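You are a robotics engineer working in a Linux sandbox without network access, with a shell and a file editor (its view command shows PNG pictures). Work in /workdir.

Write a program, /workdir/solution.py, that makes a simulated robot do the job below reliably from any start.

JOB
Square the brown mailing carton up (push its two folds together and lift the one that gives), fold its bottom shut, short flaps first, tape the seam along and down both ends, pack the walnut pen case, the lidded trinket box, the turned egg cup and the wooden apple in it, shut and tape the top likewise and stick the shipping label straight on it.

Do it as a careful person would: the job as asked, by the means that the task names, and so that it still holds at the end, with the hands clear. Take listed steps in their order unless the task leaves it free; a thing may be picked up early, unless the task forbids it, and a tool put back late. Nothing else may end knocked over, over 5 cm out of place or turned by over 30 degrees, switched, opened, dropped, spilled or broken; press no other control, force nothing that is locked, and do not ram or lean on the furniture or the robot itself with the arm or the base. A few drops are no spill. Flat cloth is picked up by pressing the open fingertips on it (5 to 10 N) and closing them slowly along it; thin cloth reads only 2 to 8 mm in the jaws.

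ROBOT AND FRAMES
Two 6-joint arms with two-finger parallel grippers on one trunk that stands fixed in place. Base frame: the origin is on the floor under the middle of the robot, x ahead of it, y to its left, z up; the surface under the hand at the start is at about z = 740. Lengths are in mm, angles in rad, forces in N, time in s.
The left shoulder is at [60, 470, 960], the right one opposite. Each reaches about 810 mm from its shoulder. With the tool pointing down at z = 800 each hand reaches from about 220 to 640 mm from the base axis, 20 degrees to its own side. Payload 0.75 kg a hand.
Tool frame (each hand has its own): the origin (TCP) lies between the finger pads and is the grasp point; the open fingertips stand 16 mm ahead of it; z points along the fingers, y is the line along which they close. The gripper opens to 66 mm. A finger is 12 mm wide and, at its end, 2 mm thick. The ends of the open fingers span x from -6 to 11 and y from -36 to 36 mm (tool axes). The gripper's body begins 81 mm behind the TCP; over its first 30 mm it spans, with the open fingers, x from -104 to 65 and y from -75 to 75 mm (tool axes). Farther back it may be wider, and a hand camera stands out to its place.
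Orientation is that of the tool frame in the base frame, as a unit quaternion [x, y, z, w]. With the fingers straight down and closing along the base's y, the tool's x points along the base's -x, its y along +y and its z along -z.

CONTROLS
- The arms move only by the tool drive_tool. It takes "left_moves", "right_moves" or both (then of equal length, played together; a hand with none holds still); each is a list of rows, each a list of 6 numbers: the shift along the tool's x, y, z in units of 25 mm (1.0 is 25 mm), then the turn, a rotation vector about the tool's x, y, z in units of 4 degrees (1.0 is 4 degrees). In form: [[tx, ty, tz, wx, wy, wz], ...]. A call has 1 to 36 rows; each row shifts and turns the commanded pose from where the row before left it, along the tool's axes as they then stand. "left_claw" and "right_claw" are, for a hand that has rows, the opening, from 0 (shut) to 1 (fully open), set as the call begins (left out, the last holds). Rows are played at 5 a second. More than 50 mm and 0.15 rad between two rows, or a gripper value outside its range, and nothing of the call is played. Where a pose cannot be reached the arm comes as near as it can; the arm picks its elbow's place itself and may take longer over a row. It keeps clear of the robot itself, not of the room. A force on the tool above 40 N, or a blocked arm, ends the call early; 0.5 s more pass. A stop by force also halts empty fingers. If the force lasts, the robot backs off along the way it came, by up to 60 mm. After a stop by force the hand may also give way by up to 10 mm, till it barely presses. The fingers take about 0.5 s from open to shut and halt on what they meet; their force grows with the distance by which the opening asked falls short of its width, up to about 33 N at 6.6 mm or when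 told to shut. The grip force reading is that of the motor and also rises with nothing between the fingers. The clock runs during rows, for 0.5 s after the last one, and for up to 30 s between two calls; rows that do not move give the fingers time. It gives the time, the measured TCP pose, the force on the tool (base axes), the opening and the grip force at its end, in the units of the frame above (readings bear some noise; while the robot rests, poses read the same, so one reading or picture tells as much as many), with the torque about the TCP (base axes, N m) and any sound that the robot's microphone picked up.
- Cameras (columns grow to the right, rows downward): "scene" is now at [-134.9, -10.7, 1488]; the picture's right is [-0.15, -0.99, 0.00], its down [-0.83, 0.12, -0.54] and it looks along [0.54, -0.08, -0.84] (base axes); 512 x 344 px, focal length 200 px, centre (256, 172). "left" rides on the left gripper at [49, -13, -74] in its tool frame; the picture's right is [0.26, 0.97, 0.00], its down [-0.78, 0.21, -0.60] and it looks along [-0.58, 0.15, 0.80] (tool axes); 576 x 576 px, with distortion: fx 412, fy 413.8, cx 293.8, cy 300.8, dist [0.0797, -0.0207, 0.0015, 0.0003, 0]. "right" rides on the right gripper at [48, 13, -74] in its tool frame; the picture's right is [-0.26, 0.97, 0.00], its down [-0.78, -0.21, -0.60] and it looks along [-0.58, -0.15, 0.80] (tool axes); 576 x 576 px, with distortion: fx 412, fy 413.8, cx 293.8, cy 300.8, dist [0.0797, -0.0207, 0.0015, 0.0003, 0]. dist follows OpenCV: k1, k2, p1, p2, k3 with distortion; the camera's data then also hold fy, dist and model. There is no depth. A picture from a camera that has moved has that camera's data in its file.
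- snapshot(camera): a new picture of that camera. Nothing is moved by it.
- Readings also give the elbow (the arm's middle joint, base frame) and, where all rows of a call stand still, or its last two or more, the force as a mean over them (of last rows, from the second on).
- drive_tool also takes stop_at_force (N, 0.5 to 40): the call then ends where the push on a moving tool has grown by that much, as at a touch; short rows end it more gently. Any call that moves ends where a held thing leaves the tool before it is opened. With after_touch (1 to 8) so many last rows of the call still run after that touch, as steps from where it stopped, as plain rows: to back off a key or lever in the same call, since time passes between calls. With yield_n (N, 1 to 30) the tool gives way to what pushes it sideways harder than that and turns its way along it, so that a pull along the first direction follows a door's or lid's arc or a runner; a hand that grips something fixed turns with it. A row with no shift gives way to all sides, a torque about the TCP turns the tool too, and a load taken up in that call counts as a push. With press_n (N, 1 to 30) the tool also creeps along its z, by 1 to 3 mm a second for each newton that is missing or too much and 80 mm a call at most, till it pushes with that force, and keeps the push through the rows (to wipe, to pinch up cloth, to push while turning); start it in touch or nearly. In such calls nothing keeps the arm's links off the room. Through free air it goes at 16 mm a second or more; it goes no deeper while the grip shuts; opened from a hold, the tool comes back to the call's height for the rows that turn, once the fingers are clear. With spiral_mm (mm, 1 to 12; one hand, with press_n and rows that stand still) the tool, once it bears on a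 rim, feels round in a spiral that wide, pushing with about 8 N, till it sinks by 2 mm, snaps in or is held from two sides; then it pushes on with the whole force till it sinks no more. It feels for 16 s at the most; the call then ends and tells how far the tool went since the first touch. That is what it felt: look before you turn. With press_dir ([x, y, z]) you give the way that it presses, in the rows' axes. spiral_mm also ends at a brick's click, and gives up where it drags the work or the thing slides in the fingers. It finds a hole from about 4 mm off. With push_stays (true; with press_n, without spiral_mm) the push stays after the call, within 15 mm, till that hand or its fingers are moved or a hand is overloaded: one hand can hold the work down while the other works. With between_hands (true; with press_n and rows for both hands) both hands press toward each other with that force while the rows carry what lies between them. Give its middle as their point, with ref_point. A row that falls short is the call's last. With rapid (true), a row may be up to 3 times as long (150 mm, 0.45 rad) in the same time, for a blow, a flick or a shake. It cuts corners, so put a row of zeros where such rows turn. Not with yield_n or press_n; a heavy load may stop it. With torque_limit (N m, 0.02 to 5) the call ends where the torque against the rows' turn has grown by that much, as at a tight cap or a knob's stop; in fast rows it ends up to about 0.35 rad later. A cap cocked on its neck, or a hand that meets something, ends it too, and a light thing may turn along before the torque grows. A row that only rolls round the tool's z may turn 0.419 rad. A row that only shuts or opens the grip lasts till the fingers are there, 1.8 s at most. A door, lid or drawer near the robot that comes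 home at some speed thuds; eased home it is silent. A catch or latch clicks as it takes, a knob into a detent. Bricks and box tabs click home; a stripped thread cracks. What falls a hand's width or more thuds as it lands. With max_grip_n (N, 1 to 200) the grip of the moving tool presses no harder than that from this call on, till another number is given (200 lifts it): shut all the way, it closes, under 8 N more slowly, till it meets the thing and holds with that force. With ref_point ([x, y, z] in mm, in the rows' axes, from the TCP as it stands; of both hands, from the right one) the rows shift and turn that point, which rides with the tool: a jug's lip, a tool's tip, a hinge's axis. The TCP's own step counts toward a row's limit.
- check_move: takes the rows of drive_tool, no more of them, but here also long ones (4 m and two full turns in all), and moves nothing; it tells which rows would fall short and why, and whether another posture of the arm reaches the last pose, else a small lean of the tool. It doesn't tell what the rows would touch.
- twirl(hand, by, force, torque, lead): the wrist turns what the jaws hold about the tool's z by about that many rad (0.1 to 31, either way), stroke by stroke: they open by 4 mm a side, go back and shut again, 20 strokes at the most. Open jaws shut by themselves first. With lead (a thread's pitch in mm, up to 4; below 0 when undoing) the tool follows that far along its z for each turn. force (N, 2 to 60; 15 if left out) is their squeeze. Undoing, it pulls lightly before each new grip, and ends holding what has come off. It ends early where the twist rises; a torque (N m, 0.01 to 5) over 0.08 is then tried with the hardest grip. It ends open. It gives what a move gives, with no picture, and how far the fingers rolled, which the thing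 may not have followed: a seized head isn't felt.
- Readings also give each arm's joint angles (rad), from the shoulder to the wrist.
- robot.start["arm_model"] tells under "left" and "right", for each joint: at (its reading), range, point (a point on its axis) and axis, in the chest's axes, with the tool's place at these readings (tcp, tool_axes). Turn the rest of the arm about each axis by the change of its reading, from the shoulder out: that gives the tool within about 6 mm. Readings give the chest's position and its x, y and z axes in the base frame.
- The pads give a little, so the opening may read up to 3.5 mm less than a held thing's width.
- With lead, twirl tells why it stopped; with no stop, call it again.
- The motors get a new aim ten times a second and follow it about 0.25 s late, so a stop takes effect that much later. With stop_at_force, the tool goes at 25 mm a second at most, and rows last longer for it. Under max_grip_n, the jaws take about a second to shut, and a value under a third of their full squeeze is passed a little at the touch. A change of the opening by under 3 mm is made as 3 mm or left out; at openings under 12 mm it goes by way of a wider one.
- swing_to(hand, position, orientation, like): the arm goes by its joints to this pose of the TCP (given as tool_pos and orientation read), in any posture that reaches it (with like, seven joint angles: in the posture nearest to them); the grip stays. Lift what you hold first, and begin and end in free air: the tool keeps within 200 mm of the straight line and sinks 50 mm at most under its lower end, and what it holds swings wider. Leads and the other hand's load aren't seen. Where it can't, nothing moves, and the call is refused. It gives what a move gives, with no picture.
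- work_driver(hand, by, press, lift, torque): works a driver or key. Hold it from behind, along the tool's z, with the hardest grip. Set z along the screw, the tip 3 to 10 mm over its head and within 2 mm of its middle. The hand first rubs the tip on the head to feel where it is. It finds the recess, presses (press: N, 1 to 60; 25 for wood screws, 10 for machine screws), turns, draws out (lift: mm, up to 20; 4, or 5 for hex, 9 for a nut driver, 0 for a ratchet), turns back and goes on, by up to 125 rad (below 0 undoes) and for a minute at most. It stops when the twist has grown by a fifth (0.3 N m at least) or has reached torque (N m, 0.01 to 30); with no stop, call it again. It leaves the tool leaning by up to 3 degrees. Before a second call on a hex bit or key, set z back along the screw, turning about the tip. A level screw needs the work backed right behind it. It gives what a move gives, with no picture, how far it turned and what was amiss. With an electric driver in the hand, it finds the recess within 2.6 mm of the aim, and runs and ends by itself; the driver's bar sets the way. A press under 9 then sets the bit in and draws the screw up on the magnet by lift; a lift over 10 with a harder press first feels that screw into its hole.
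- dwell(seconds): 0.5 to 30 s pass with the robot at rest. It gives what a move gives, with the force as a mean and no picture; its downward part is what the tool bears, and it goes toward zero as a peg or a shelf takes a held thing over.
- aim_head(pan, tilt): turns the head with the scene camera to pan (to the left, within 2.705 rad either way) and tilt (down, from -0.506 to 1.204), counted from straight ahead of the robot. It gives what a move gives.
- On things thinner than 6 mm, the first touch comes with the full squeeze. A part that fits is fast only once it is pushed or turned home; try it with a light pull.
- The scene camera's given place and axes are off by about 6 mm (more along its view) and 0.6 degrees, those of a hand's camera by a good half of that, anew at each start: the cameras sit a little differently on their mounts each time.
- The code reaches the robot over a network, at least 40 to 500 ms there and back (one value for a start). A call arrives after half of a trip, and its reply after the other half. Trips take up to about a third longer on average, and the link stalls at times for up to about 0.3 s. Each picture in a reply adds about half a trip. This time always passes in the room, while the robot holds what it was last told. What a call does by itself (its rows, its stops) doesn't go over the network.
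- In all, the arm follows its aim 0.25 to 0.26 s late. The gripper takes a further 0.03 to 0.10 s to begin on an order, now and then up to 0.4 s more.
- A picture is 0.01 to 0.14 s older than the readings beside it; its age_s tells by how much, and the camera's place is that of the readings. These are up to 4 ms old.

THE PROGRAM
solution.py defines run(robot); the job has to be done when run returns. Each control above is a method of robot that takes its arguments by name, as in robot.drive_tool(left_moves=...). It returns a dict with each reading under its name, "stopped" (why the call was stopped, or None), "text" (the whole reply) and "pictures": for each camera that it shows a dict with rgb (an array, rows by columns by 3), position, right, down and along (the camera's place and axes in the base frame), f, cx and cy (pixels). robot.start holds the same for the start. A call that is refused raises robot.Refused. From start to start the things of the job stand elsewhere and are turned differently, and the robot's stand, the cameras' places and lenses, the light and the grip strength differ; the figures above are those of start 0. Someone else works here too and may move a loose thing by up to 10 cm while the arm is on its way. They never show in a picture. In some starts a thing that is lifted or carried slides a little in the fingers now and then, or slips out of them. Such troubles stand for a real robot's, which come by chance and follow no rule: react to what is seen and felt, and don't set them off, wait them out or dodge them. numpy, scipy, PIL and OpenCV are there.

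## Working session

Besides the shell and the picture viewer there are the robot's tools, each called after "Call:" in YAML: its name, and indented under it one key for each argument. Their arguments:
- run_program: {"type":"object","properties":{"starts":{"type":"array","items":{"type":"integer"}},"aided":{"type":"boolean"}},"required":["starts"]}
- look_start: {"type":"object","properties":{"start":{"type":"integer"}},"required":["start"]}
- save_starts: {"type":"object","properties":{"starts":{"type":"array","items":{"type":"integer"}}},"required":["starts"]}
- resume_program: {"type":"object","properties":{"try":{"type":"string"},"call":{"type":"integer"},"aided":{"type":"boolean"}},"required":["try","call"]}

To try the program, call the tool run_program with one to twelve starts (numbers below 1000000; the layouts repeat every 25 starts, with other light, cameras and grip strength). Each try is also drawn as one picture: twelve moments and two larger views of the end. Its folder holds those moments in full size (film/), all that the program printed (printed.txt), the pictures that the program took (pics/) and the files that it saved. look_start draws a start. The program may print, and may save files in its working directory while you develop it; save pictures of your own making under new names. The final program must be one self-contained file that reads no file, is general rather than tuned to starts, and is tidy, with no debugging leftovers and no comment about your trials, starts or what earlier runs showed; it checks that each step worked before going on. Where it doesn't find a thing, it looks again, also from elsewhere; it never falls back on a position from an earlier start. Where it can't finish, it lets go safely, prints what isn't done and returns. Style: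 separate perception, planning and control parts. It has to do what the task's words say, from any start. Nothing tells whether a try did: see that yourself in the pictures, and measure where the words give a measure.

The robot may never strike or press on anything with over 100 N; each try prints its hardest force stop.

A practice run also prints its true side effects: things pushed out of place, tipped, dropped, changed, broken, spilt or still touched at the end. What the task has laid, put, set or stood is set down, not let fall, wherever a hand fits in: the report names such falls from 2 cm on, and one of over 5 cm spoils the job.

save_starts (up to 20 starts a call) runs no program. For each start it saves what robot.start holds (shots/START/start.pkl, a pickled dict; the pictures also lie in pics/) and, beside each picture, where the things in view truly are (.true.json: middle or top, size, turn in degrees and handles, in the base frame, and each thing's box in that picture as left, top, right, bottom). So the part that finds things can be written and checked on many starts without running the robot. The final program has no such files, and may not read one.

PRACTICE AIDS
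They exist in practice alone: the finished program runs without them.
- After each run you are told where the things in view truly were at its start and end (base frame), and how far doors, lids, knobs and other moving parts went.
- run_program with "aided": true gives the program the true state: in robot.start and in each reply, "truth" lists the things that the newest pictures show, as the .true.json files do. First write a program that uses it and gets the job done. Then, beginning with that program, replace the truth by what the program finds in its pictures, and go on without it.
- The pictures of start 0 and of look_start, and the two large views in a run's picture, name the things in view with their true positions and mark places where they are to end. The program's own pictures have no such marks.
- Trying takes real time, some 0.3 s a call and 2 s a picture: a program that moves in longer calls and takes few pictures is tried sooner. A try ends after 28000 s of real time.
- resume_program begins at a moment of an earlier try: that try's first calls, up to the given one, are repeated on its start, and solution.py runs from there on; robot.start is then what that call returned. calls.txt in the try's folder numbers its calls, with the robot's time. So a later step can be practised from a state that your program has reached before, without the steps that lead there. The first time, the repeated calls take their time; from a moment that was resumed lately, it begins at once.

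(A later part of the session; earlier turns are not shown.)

```bash
cd /workdir && ls tools ex && cat tools/go.sh tools/build.sh tools/mockall.sh
```

```text
ex:
dev.py
dev_old.py
e1.py
e10.py
e11.py
e12.py
e13.py
e14.py
e15.py
e16.py
e17.py
e18.py
e19.py
e2.py
e20.py
e21.py
e22.py
e23.py
e24.py
e25.py
e3.py
e4.py
e5.py
e6.py
e7.py
e8.py
e9.py
kin.py
lib0.py
vis.py
x1.py
x2.py
x3.py
x9.py

tools:
build.sh
ed.py
go.sh
guns.py
last.sh
lay.py
lg.sh
mock.py
mock_more.py
mock_more2.py
mockall.sh
mont.py
mv.sh
off.py
pure.py
roll.py
rp.py
sent.py
slots.py
snaps.py
tc.py
tp.py
tv.py
views.py
vm.py
why.py
#!/bin/sh
# tools/go.sh "python for DEV" : builds solution.py with the harness
cd /workdir; cat src/*.py ex/dev.py > solution.py; echo "DEV.update($1)" >> solution.py; [ -n "$2" ] && cat $2 >> solution.py; python3 -m py_compile solution.py
#!/bin/sh
# tools/build.sh [experiment]  -> solution.py
cd /workdir
if [ -n "$1" ]; then cat src/*.py ex/dev.py "$@" > solution.py; else cat src/*.py > solution.py; fi
python3 -m py_compile solution.py
#!/bin/sh
cd /workdir; export OMP_NUM_THREADS=1 OPENBLAS_NUM_THREADS=1; tools/build.sh
python3 tools/mock.py $(seq 0 2 24) > tmp/mock_a.txt 2>&1 & python3 tools/mock.py $(seq 1 2 23) > tmp/mock_b.txt 2>&1; wait
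cat tmp/mock_a.txt tmp/mock_b.txt | grep -v 'as is 0 \[\]' | tr '\n' '~' | sed 's/~LAYOUT/\nL/g; s/~ */; /g; s/workplace//g; s/trinket box/tri/g; s/egg cup/egg/g; s/pen case/pen/g' | cut -c1-${1:-260}
```

```bash
cd /workdir && time bash tools/mockall.sh 130 2>&1 | tail -60
```

```text
LAYOUT 0;  [(428, -185, -87)] ['tri', 'apple', 'pen', 'egg'] 7s; OK calls 631 pics 134 t 1171 cpu 19
L 2;  [(420, -61, -96), (390, -140, -96)] ['apple', 'egg'] 5s; rake (14, 35, -25); rake (14, 35, -25); OK calls 653 pics 154 t 119
L 4;  as is 0 ['tri', 'apple', 'egg'] 1s; rake (21, 35, -55); rake (21, 35, -55); OK calls 625 pics 134 t 1168 cpu 13
L 6;  as is 0 ['tri', 'apple', 'egg'] 1s; OK calls 629 pics 145 t 1176 cpu 18
L 8;  [(389, -164, -83), (390, -110, -83)] ['tri', 'apple', 'pen', 'egg'] 2s; OK calls 635 pics 137 t 1162 cpu 14
L 10;  [(390, -110, -80)] ['tri', 'apple'] 1s; HIT right apple 0 arrive:2047<close_in:2271; OK calls 613 pics 136 t 1123 cpu 12
L 12;  [(416, -96, -87)] ['apple', 'egg'] 1s; rake (23, 35, -40); rake (23, 35, -40); OK calls 654 pics 157 t 1217 cpu 17
L 14;  as is 0 ['tri', 'apple', 'egg'] 1s; rake (26, 35, -40); rake (26, 35, -40); OK calls 628 pics 140 t 1174 cpu 14
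L 16;  [(397, -251, -80)] ['tri', 'apple', 'pen', 'egg'] 3s; OK calls 626 pics 134 t 1157 cpu 14
L 18;  [(364, -152, -98), (378, -140, -98)] ['tri', 'apple', 'pen', 'egg'] 3s; OK calls 660 pics 153 t 1232 cpu 28
L 20;  as is 0 ['tri', 'apple', 'pen', 'egg'] 1s; OK calls 615 pics 131 t 1144 cpu 13
L 22;  [(390, -215, -89)] ['tape gun', 'tri', 'apple', 'pen', 'egg'] 5s; OK calls 649 pics 136 t 1240 cpu 25
L 24;  as is 0 ['tri', 'apple', 'egg'] 1s; HIT right label -7 move_item:2339<<genexpr>:2445; HIT right label -6 begin:2130<put_dow
L 1;  [(409, -176, -87)] ['tri', 'apple', 'pen', 'egg'] 6s; OK calls 651 pics 150 t 1212 cpu 25
L 3;  [(370, -106, -80), (390, -140, -80)] ['tape gun', 'apple', 'egg'] 8s; rake (14, 25, -25); rake (14, 25, -25); OK calls 653 p
L 5;  [(393, -197, -82)] ['tri', 'apple', 'pen'] 3s; OK calls 616 pics 132 t 1133 cpu 15
L 7;  [(385, -261, -84), (390, -200, -84)] ['tri', 'apple', 'pen', 'egg'] 6s; OK calls 641 pics 137 t 1197 cpu 18
L 9;  [(390, -170, -95)] ['tri', 'apple', 'egg'] 3s; OK calls 626 pics 138 t 1174 cpu 16
L 11;  [(417, -290, -80), (402, -200, -80)] ['tri', 'apple', 'pen', 'egg'] 5s; OK calls 639 pics 137 t 1188 cpu 17
L 13;  [(402, -140, -94)] ['tri', 'apple', 'egg'] 2s; rake (6, 52, -55); rake (6, 52, -55); OK calls 643 pics 147 t 1206 cpu 17
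L 15;  [(382, -118, -90)] ['tri', 'apple', 'pen', 'egg'] 3s; OK calls 627 pics 134 t 1159 cpu 17
L 17;  as is 0 ['tri', 'apple', 'pen'] 1s; OK calls 603 pics 129 t 1116 cpu 12
L 19;  [(414, -200, -82)] ['tri', 'egg'] 1s; rake (24, 45, -25); rake (24, 45, -25); OK calls 669 pics 157 t 1268 cpu 24
L 21;  as is 0 ['tri', 'apple', 'egg'] 1s; rake (20, 35, -25); rake (20, 35, -25); OK calls 627 pics 140 t 1170 cpu 14
L 23;  [(392, -139, -91), (402, -110, -91)] ['apple', 'pen', 'egg'] 3s; OK calls 623 pics 135 t 1144 cpu 14; 
real	3m48.159s
user	7m13.526s
sys	0m4.132s
```

```bash
cd /workdir && cat tmp/mock_a.txt tmp/mock_b.txt | grep -c 'OK calls'; cat tmp/mock_a.txt tmp/mock_b.txt | grep -i 'HIT\|fail\|Trace\|Error' | cut -c1-200; cat ex/x9.py; cat ex/dev.py
```

```text
25
   HIT right apple 0 arrive:2047<close_in:2271
   HIT right label -7 move_item:2339<<genexpr>:2445
   HIT right label -6 begin:2130<put_down:2345
def _scatter(job):
    cell=job.cell; rng=np.random.default_rng(int(abs(cell.things['apple'].p[0])))
    cell.fallen=set()
    names=list(rng.permutation(ITEMS))[:3]; spots=[(-55,-70),(40,60),(150,-50),(170,60),(60,-40)]
    for name in map(str,names):
        place=cell.carton.place
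        goals=[(k,place@Pose([x,y,12],rz(a))) for k,(x,y) in enumerate(spots) for a in (0,.8,1.6,2.4)]
        try: pose=move_item(cell,name,lambda:goals,ALL_GRIPS)
        except Failed as e:
            print('scatter',name,e); job.recover(); DEV['tries']+=1; continue
        print('scattered',name,pose and pose.p)
        if pose:
            l=place.inverse()(pose.p); spots=[s for s in spots if np.hypot(s[0]-l[0],s[1]-l[1])>95]
            cell.fallen.add(name)
    cell.park()
    for name in cell.fallen: p=cell.things[name]; cell.things[name]=on_table(*(p.p[:2]+rng.normal(size=2)*30),p.yaw+rng.normal()*.3)
_steps=Job.steps
Job.steps=lambda job:_steps(job)[:1]+[('scatter',lambda:_scatter(job))]+_steps(job)[1:]


# ---------------------------------------------------------------- development harness
import pickle, os, sys, json, time, glob, traceback
np.set_printoptions(precision=1, suppress=True, linewidth=220)
DEV = dict(src=None, call=0, stop=None, last=None, quiet=False)
class _P(pickle.Pickler):
    def persistent_id(s, o):
        if isinstance(o, Tap): return 'TAP'
        return o.__name__ if isinstance(o, type) and globals().get(o.__name__) is o else None
class _U(pickle.Unpickler):
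    def persistent_load(s, n): return globals()[n]
def dump(o, path):
    with open(path, 'wb') as f: _P(f).dump(o)
def undump(path): return _U(open(path, 'rb')).load()
def rundir(k):
    a, _, b = str(k).partition('_'); return glob.glob('/workdir/runs/%03d_start%s' % (int(a), b or '*'))[0]
def chain(k):
    """[(folder, first own call, last call used)] from the oldest on"""
    out, upto = [], 10 ** 9
    while k is not None:
        d = rundir(k); m = json.load(open(d + '/parent.json')); out.insert(0, (d, m['call'], upto)); k, upto = m['src'], min(upto, m['call'])
    return out
def records(k):
    R = {}
    for d, a, b in chain(k):
        with open(d + '/rec.pkl', 'rb') as f:
            while True:
                try: r = pickle.load(f)
                except Exception: break
                if r[0] <= b: R[r[0]] = r[1:]
    return R
def packed(rep):
    rep = dict(rep)
    if rep.get('pictures'): rep['pictures'] = {k: dict(p, rgb=cv2.imencode('.png', np.asarray(p['rgb']), [cv2.IMWRITE_PNG_COMPRESSION, 1])[1]) for k, p in rep['pictures'].items()}
    return rep
def unpacked(rep):
    rep = dict(rep)
    if rep.get('pictures'): rep['pictures'] = {k: dict(p, rgb=cv2.imdecode(p['rgb'], 1)) for k, p in rep['pictures'].items()}
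    return rep
class Ended(BaseException): pass
LOGF = None
def log(*a):
    global LOGF
    if DEV['quiet']: return
    LOGF = LOGF or open('log.txt', 'w')
    print(TAP.n, *a, file=LOGF, flush=True)
class Tap:
    def __init__(s, robot, rec):
        s.r, s.rec, s.n, s.T, s.t, s.W = robot, rec, 0, {}, 0, Pose(); s.Refused = robot.Refused
        s.start = unpacked(rec[0][2]) if rec else robot.start; s.f = open('rec.pkl', 'wb'); s.note(s.start); s.warned = 0
        if not rec: pickle.dump((0, 'start', {}, packed(s.start)), s.f)
    def note(s, rep):
        s.t = rep.get('time', s.t)
        for t in rep.get('truth') or []: s.T[t['name'].replace('brown mailing carton', 'c').strip()] = dict(t, n=s.n)
    def __getattr__(s, k):
        if k.startswith('__'): raise AttributeError(k)
        def f(**a):
            if s.n < DEV['call']:
                s.n += 1; name, args, rep = s.rec[s.n]
                same = name == k and set(args) == set(a) and all(np.shape(a[x]) == np.shape(args[x]) and (isinstance(a[x], str) or np.allclose(a[x], args[x], atol=.02)) for x in a)
                if not same:
                    print('REPLAY DIVERGES at', s.n, name, k); raise Ended
                if isinstance(rep, str): raise s.Refused(rep)
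                rep = unpacked(rep)
            else:
                if DEV['stop'] and s.n >= DEV['stop']: raise Ended
                try: rep = getattr(s.r, k)(**a)
                except s.Refused as e:
                    s.n += DEV.get('refused_counts', 1); log('REFUSED', k, e); pickle.dump((s.n, k, a, str(e)), s.f); raise
                s.n += 1; pickle.dump((s.n, k, a, packed(rep)), s.f); s.f.flush()
            s.note(rep)
            if rep.get('stopped'): log('STOP', rep['stopped'])
            elif k != 'snapshot':
                for l in rep.get('text', '').split('\n'):
                    if l and 'joints allow' not in l and 'stops so far' not in l and not l.startswith(('time', 'left_', 'right_', 'chest', 'head pan')): log('TEXT', l[:160])
            else: log('snap', a['camera'], angles())
            return rep
        return f
def angles():
    return ' '.join('%s=%.0f' % (''.join(w[0] for w in k.split()[1:]), t['now']) for k, t in sorted(TAP.T.items()) if 'now' in t and k[:2] == 'c ' and t['n'] == TAP.n)
def where():
    f, out = sys._getframe(2), []
    while f and len(out) < 2:
        if f.f_code.co_name not in ('follow', 'move', 'press', 'w', 'travel', 'go', 'alone', '<listcomp>', '<dictcomp>', '<genexpr>', '<lambda>'): out.append('%s:%d' % (f.f_code.co_name, f.f_lineno))
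        f = f.f_back
    return '<'.join(out)
def wrap_(cls, name, after):
    old = getattr(cls, name) if cls else globals()[name]
    def w(*a, **k):
        t = time.process_time()
        try: r = old(*a, **k)
        except Failed as e:
            after(e, time.process_time() - t, *a, **k); raise
        after(r, time.process_time() - t, *a, **k); return r
    setattr(cls, name, w) if cls else globals().__setitem__(name, w)
def _follow(r, t, b, paths, *a, **k):
    log('t%.0f' % TAP.t, where(), *['| %s %s lag %s F %s push %s gap %.1f' % (h.name[0], h.pose(h.point), h.lag, np.round(h.force).astype(int), h.push, h.gap) for h in paths])
TRUE = {'tape gun': 'red tape gun', 'label': 'shipping label', 'trinket box': 'lidded trinket box', 'apple': 'wooden apple', 'pen case': 'walnut pen case', 'egg cup': 'turned egg cup'}
def _sight(r, t, c, name, view, *a, **k):
    T = TAP.T.get(TRUE[name]); P = c.things.get(name); e = ''
    if T and P and r is True:
        Q = TAP.W @ Pose(T['centre'], rz((T['yaw'] + 90 * (name == 'label')) * DEG)); s = THINGS[name].symmetry
        e = 'err %s %.1f age %d' % ((P.p - Q.p)[:2], wrap(P.yaw - Q.yaw, s) / DEG if s else 0, TAP.n - T['n'])
    log('SIGHT', name, view.hand, r, P and P.p[:2], P and round(P.yaw / DEG), e, '%.1fs' % t)
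def carton_error(c):
    mine = np.array([b.pose.p for b in c.blocks()[::3]]); e = []
    for k in ('c', 'c right wall', 'c back wall', 'c left wall'):
        T = TAP.T.get(k)
        if T and T['n'] >= TAP.n - 3:
            d = mine - TAP.W(T['centre']); e.append(d[np.linalg.norm(d, axis=1).argmin()])
    T = TAP.T.get('c')
    return 'err %s spread %.1f yaw %.1f' % (np.mean(e, 0), np.abs(e - np.mean(e, 0)).max(), wrap(c.pose.yaw - TAP.W.yaw - T['yaw'] * DEG, np.pi) / DEG) if e and T else ''
def _track(r, t, c, *h, **k):
    if isinstance(r, Failed): return log('TRACK FAILED', where())
    log('TRACK', where(), r.pose.p, 'yaw %.1f lean %.1f' % (r.pose.yaw / DEG, r.lean / DEG), np.round(r.flaps[0] / DEG), carton_error(r), '%.1fs' % t)
def _cal(r, t, c):
    if isinstance(r, Failed): return
    T = TAP.T.get('c')
    if T: TAP.W = c.carton.place @ on_table(*T['centre'][:2], T['yaw'] * DEG).inverse()
    log('CAL', c.carton.place.p, c.carton.pose.yaw / DEG, 'W', TAP.W([400, -150, 740]) - [400, -150, 740], TAP.W.yaw / DEG, c.eyes.head_error.p, c.table.tolist(), '%.1fs' % t)
    for h in c.body.hands.values(): log('CAL', h.name, h.arm.errors[:6] / DEG, h.arm.errors[6:9])
wrap_(Body, 'follow', _follow); wrap_(Cell, 'sight', _sight); wrap_(Cell, 'track', _track); wrap_(Cell, 'calibrate', _cal)
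wrap_(None, 'calibrate', lambda r, t, *a: log('CALMISS', np.round(r[1], 1).tolist()))
wrap_(None, 'plan_workplace', lambda r, t, *a: log('WORKPLACE', r if isinstance(r, Failed) else ([(p.p[:2], round(p.yaw / DEG)) for p in r[0]], r[2]), '%.1fs' % t))
wrap_(Planner, 'way', lambda r, t, p, what, *a, **k: where().count('ways:') or not what or log('WAY', what, r if isinstance(r, Failed) else 'room %.0f cost %.0f %s' % (r.room, r.cost, r.arm.name)))
wrap_(Planner, 'moving', lambda r, t, *a, **k: log('MOVING', r and [(w.arm.name, round(w.room), w.detail.p[:2], round(np.arccos(-w[1].R[2, 2]) / DEG)) for w in r], '%.1fs' % t))
wrap_(None, 'is_gone', lambda r, t, *a: log('GONE', r))
wrap_(None, 'smooth_label', lambda r, t, c: log('LABEL', r, c.label and (c.carton.pose.inverse() @ c.label).p, c.label and (c.label.yaw - c.carton.pose.yaw) / DEG))
wrap_(None, 'fit_held', lambda r, t, v, l, tool, held, *a: log('HELD', r and (r.p - held.p, turn_vector(r.R @ held.R.T) / DEG), '%.1fs' % t))
_print = print
def print(*a, **k):
    _print(*a, **k)
    if 'file' not in k and 'TAP' in globals():
        log('PRINT', *a)
        if sys.exc_info()[0]: log('  at', ' > '.join('%s:%d' % (f.name, f.lineno) for f in traceback.extract_tb(sys.exc_info()[2]) if f.name != 'w'))
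def run(robot):
    global TAP, JOB
    rec = records(DEV['src']) if DEV['src'] else None
    json.dump(dict(src=DEV['src'], call=DEV['call']), open('parent.json', 'w'))
    TAP = Tap(robot, rec); first = 0
    cks = sorted((int(f.split('_')[-1][:-4]), f) for d, a, b in (chain(DEV['src']) if rec else []) for f in glob.glob(d + '/ck_*.pkl') if a <= int(f.split('_')[-1][:-4]) <= min(b, DEV.get('frm', DEV['call'])))
    if cks:
        TAP.n = cks[-1][0]; what, JOB, TAP.T, TAP.W, TAP.t = undump(cks[-1][1]); first = [w for w, _ in JOB.steps()].index(what)
        new = Job(TAP)
        for get in (lambda j: j, lambda j: j.cell, lambda j: j.cell.body, lambda j: j.cell.left, lambda j: j.cell.right, lambda j: j.cell.eyes):
            for k, v in vars(get(new)).items(): vars(get(JOB)).setdefault(k, v)
    else: JOB = Job(TAP)
    steps = JOB.steps()
    try:
        for i in range(first, len(steps)):
            what, step = steps[i]
            if TAP.n >= DEV['call']: dump((what, JOB, TAP.T, TAP.W, TAP.t), 'ck_%02d_%04d.pkl' % (i, TAP.n))
            log('STEP', i, what, 't%.0f' % TAP.t)
            if not JOB.do(what, step):
                print('Not done from', what, 'call', TAP.n); return
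            if what == DEV['last']: break
    except Ended: pass
    print('ended at call', TAP.n)
_recover = Job.recover
def recover(job, *a):
    DEV['tries'] = DEV.get('tries', 0) - 1
    print('failed at call', TAP.n)
    if DEV['tries'] < 0: raise Ended
    return _recover(job, *a)
Job.recover = recover
```

```bash
cd /workdir && cat src/70_job.py
```

```text
# ======================================================================================
# The job: its steps
# ======================================================================================


class Job:
    def __init__(self, robot):
        self.cell, self.whole_strips = Cell(robot), {"bottom": 0, "top": 0}

    def steps(self):
        cell = self.cell
        return [("look round", self.look_round),
                ("make room", self.make_room),
                ("square the carton up", self.square_up),
                ("stand it bottom up", lambda: stand_up(cell)),
                ("fold the bottom shut", lambda: fold_flaps(cell)),
                ("tape the bottom", lambda: self.tape("bottom")),
                ("tip the carton over", lambda: tip_over(cell)),
                ("stand it upright", lambda: stand_up(cell)),
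                ("spread the flaps", lambda: spread_flaps(cell)),
                *[(f"pack the {name}", lambda name=name: pack(cell, name)) for name in ITEMS],
                ("raise the flaps", lambda: raise_flaps(cell)),
                ("fold the top shut", lambda: fold_flaps(cell)),
                ("tape the top", lambda: self.tape("top")),
                ("take the label", lambda: take_label(cell)),
                ("stick it on", lambda: stick_label(cell)),
                ("press it down", lambda: smooth_label(cell))]

    def look_round(self):
        cell = self.cell
        cell.calibrate()
        cell.seek(LAID_OUT)
        cell.fixtures = STAND + [backdrop(cell.things)]
        cell.gun_home = cell.gun_place = cell.things["tape gun"]

    def make_room(self):
        """Puts aside what stands in the way, slides the carton to where both hands reach it, and
        fetches the items that would be out of reach behind it."""
        cell, unfetched, stuck = self.cell, list(ITEMS), ["label"]
        for _ in range(10):
            track_lean(cell)
            cell.seek(LAID_OUT)
            places, room, loose = plan_workplace(cell.left.arm, cell.right.arm, cell.fixtures, cell.table, cell.things,
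                                                 cell.carton.place, stuck)
            loose += [name for name in ITEMS if name not in loose + stuck
                      and (intrudes(gun_room(cell), name, cell.things[name]) or cell.carton.covers(cell.things[name].p))]
            left_over = clear(cell, room, loose)
            stuck += left_over
            for place in () if left_over else places:
                slide(cell, place)
            if not places and not loose:
                far = [name for name in unfetched if not cell.planner(ITEMS).packs_from(name, cell.things[name])]
                if not far:
                    return
                unfetched.remove(far[0])
                fetch(cell, far[0], lambda: good_spots(cell, far[0], room), ALL_GRIPS)
        raise Failed("the table doesn't come clear")

    def square_up(self):
        """Opens the flat carton out and folds it so far over that it springs back to square."""
        cell = self.cell
        lean, fold_to = track_lean(cell), 142
        for _ in range(3):
            if lean < 85:
                if lean < 50 and not self.attempt("reach the folds", lambda: cell.planner().squaring(cell.carton.place, lean)):
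                    self.make_room()
                open_out(cell)
                overfold(cell, fold_to)
                lean = track_lean(cell)
                fold_to = min(fold_to + (91 - lean) * (lean > 60), 158)
        if abs(lean - 90) > 10:
            raise Failed("the carton doesn't come square")

    def tape(self, side):
        cell = self.cell
        if not cell.right.push.any():
            cell.seek(["tape gun"])
        hold_shut(cell)
        take_gun(cell)
        self.whole_strips[side] += TapeRun(cell).lay()
        cell.park(cell.left)
        lay_gun(cell, cell.gun_home if side == "top" else cell.gun_place)
        check_tape(cell)
        if not self.whole_strips[side]:
            raise Failed("the tape has torn")

    def recover(self):
        """Lets go of everything and takes the hands out of the way. False if they don't come free."""
        cell = self.cell
        for hand in (cell.right, cell.left):
            for act in (lambda: release(cell, hand), lambda: cell.park(hand), lambda: cell.body.swing(hand, hand.q)):
                for _ in range(2):
                    if self.attempt("let go", act):
                        break
        return all(hand.held is None or hand.held[0] == "peeled label" for hand in (cell.left, cell.right))

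    def give_up(self):
        """Lets go of the label too."""
        for hand in (self.cell.left, self.cell.right):
            if hand.held and hand.held[0] == "peeled label":
                hand.held = None
                self.recover()

    def attempt(self, what, act):
        try:
            act()
            return True
        except Exception as trouble:    # whatever it is, the hands have to be brought to safety
            print(f"Trouble with the step '{what}': {trouble}.")
            return False

    def do(self, what, step):
        """Tries a step up to eight times. False if it can't be done."""
        for _ in range(8):
            if self.attempt(what, step):
                return True
            if not self.recover():
                break
        return False


def run(robot):
    job = Job(robot)
    steps = job.steps()
    for index, (what, step) in enumerate(steps):
        if not job.do(what, step):
            job.give_up()
            print("Not done: " + ", ".join(what for what, _ in steps[index:]) + ".")
            return
    print("The carton is packed, taped and labelled.")
```

```bash
cd /workdir
tools/go.sh "tries=8,last='square the carton up'" ex/x9.py && tail -3 solution.py
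```

```text
    for name in cell.fallen: p=cell.things[name]; cell.things[name]=on_table(*(p.p[:2]+rng.normal(size=2)*30),p.yaw+rng.normal()*.3)
_steps=Job.steps
Job.steps=lambda job:_steps(job)[:1]+[('scatter',lambda:_scatter(job))]+_steps(job)[1:]
```

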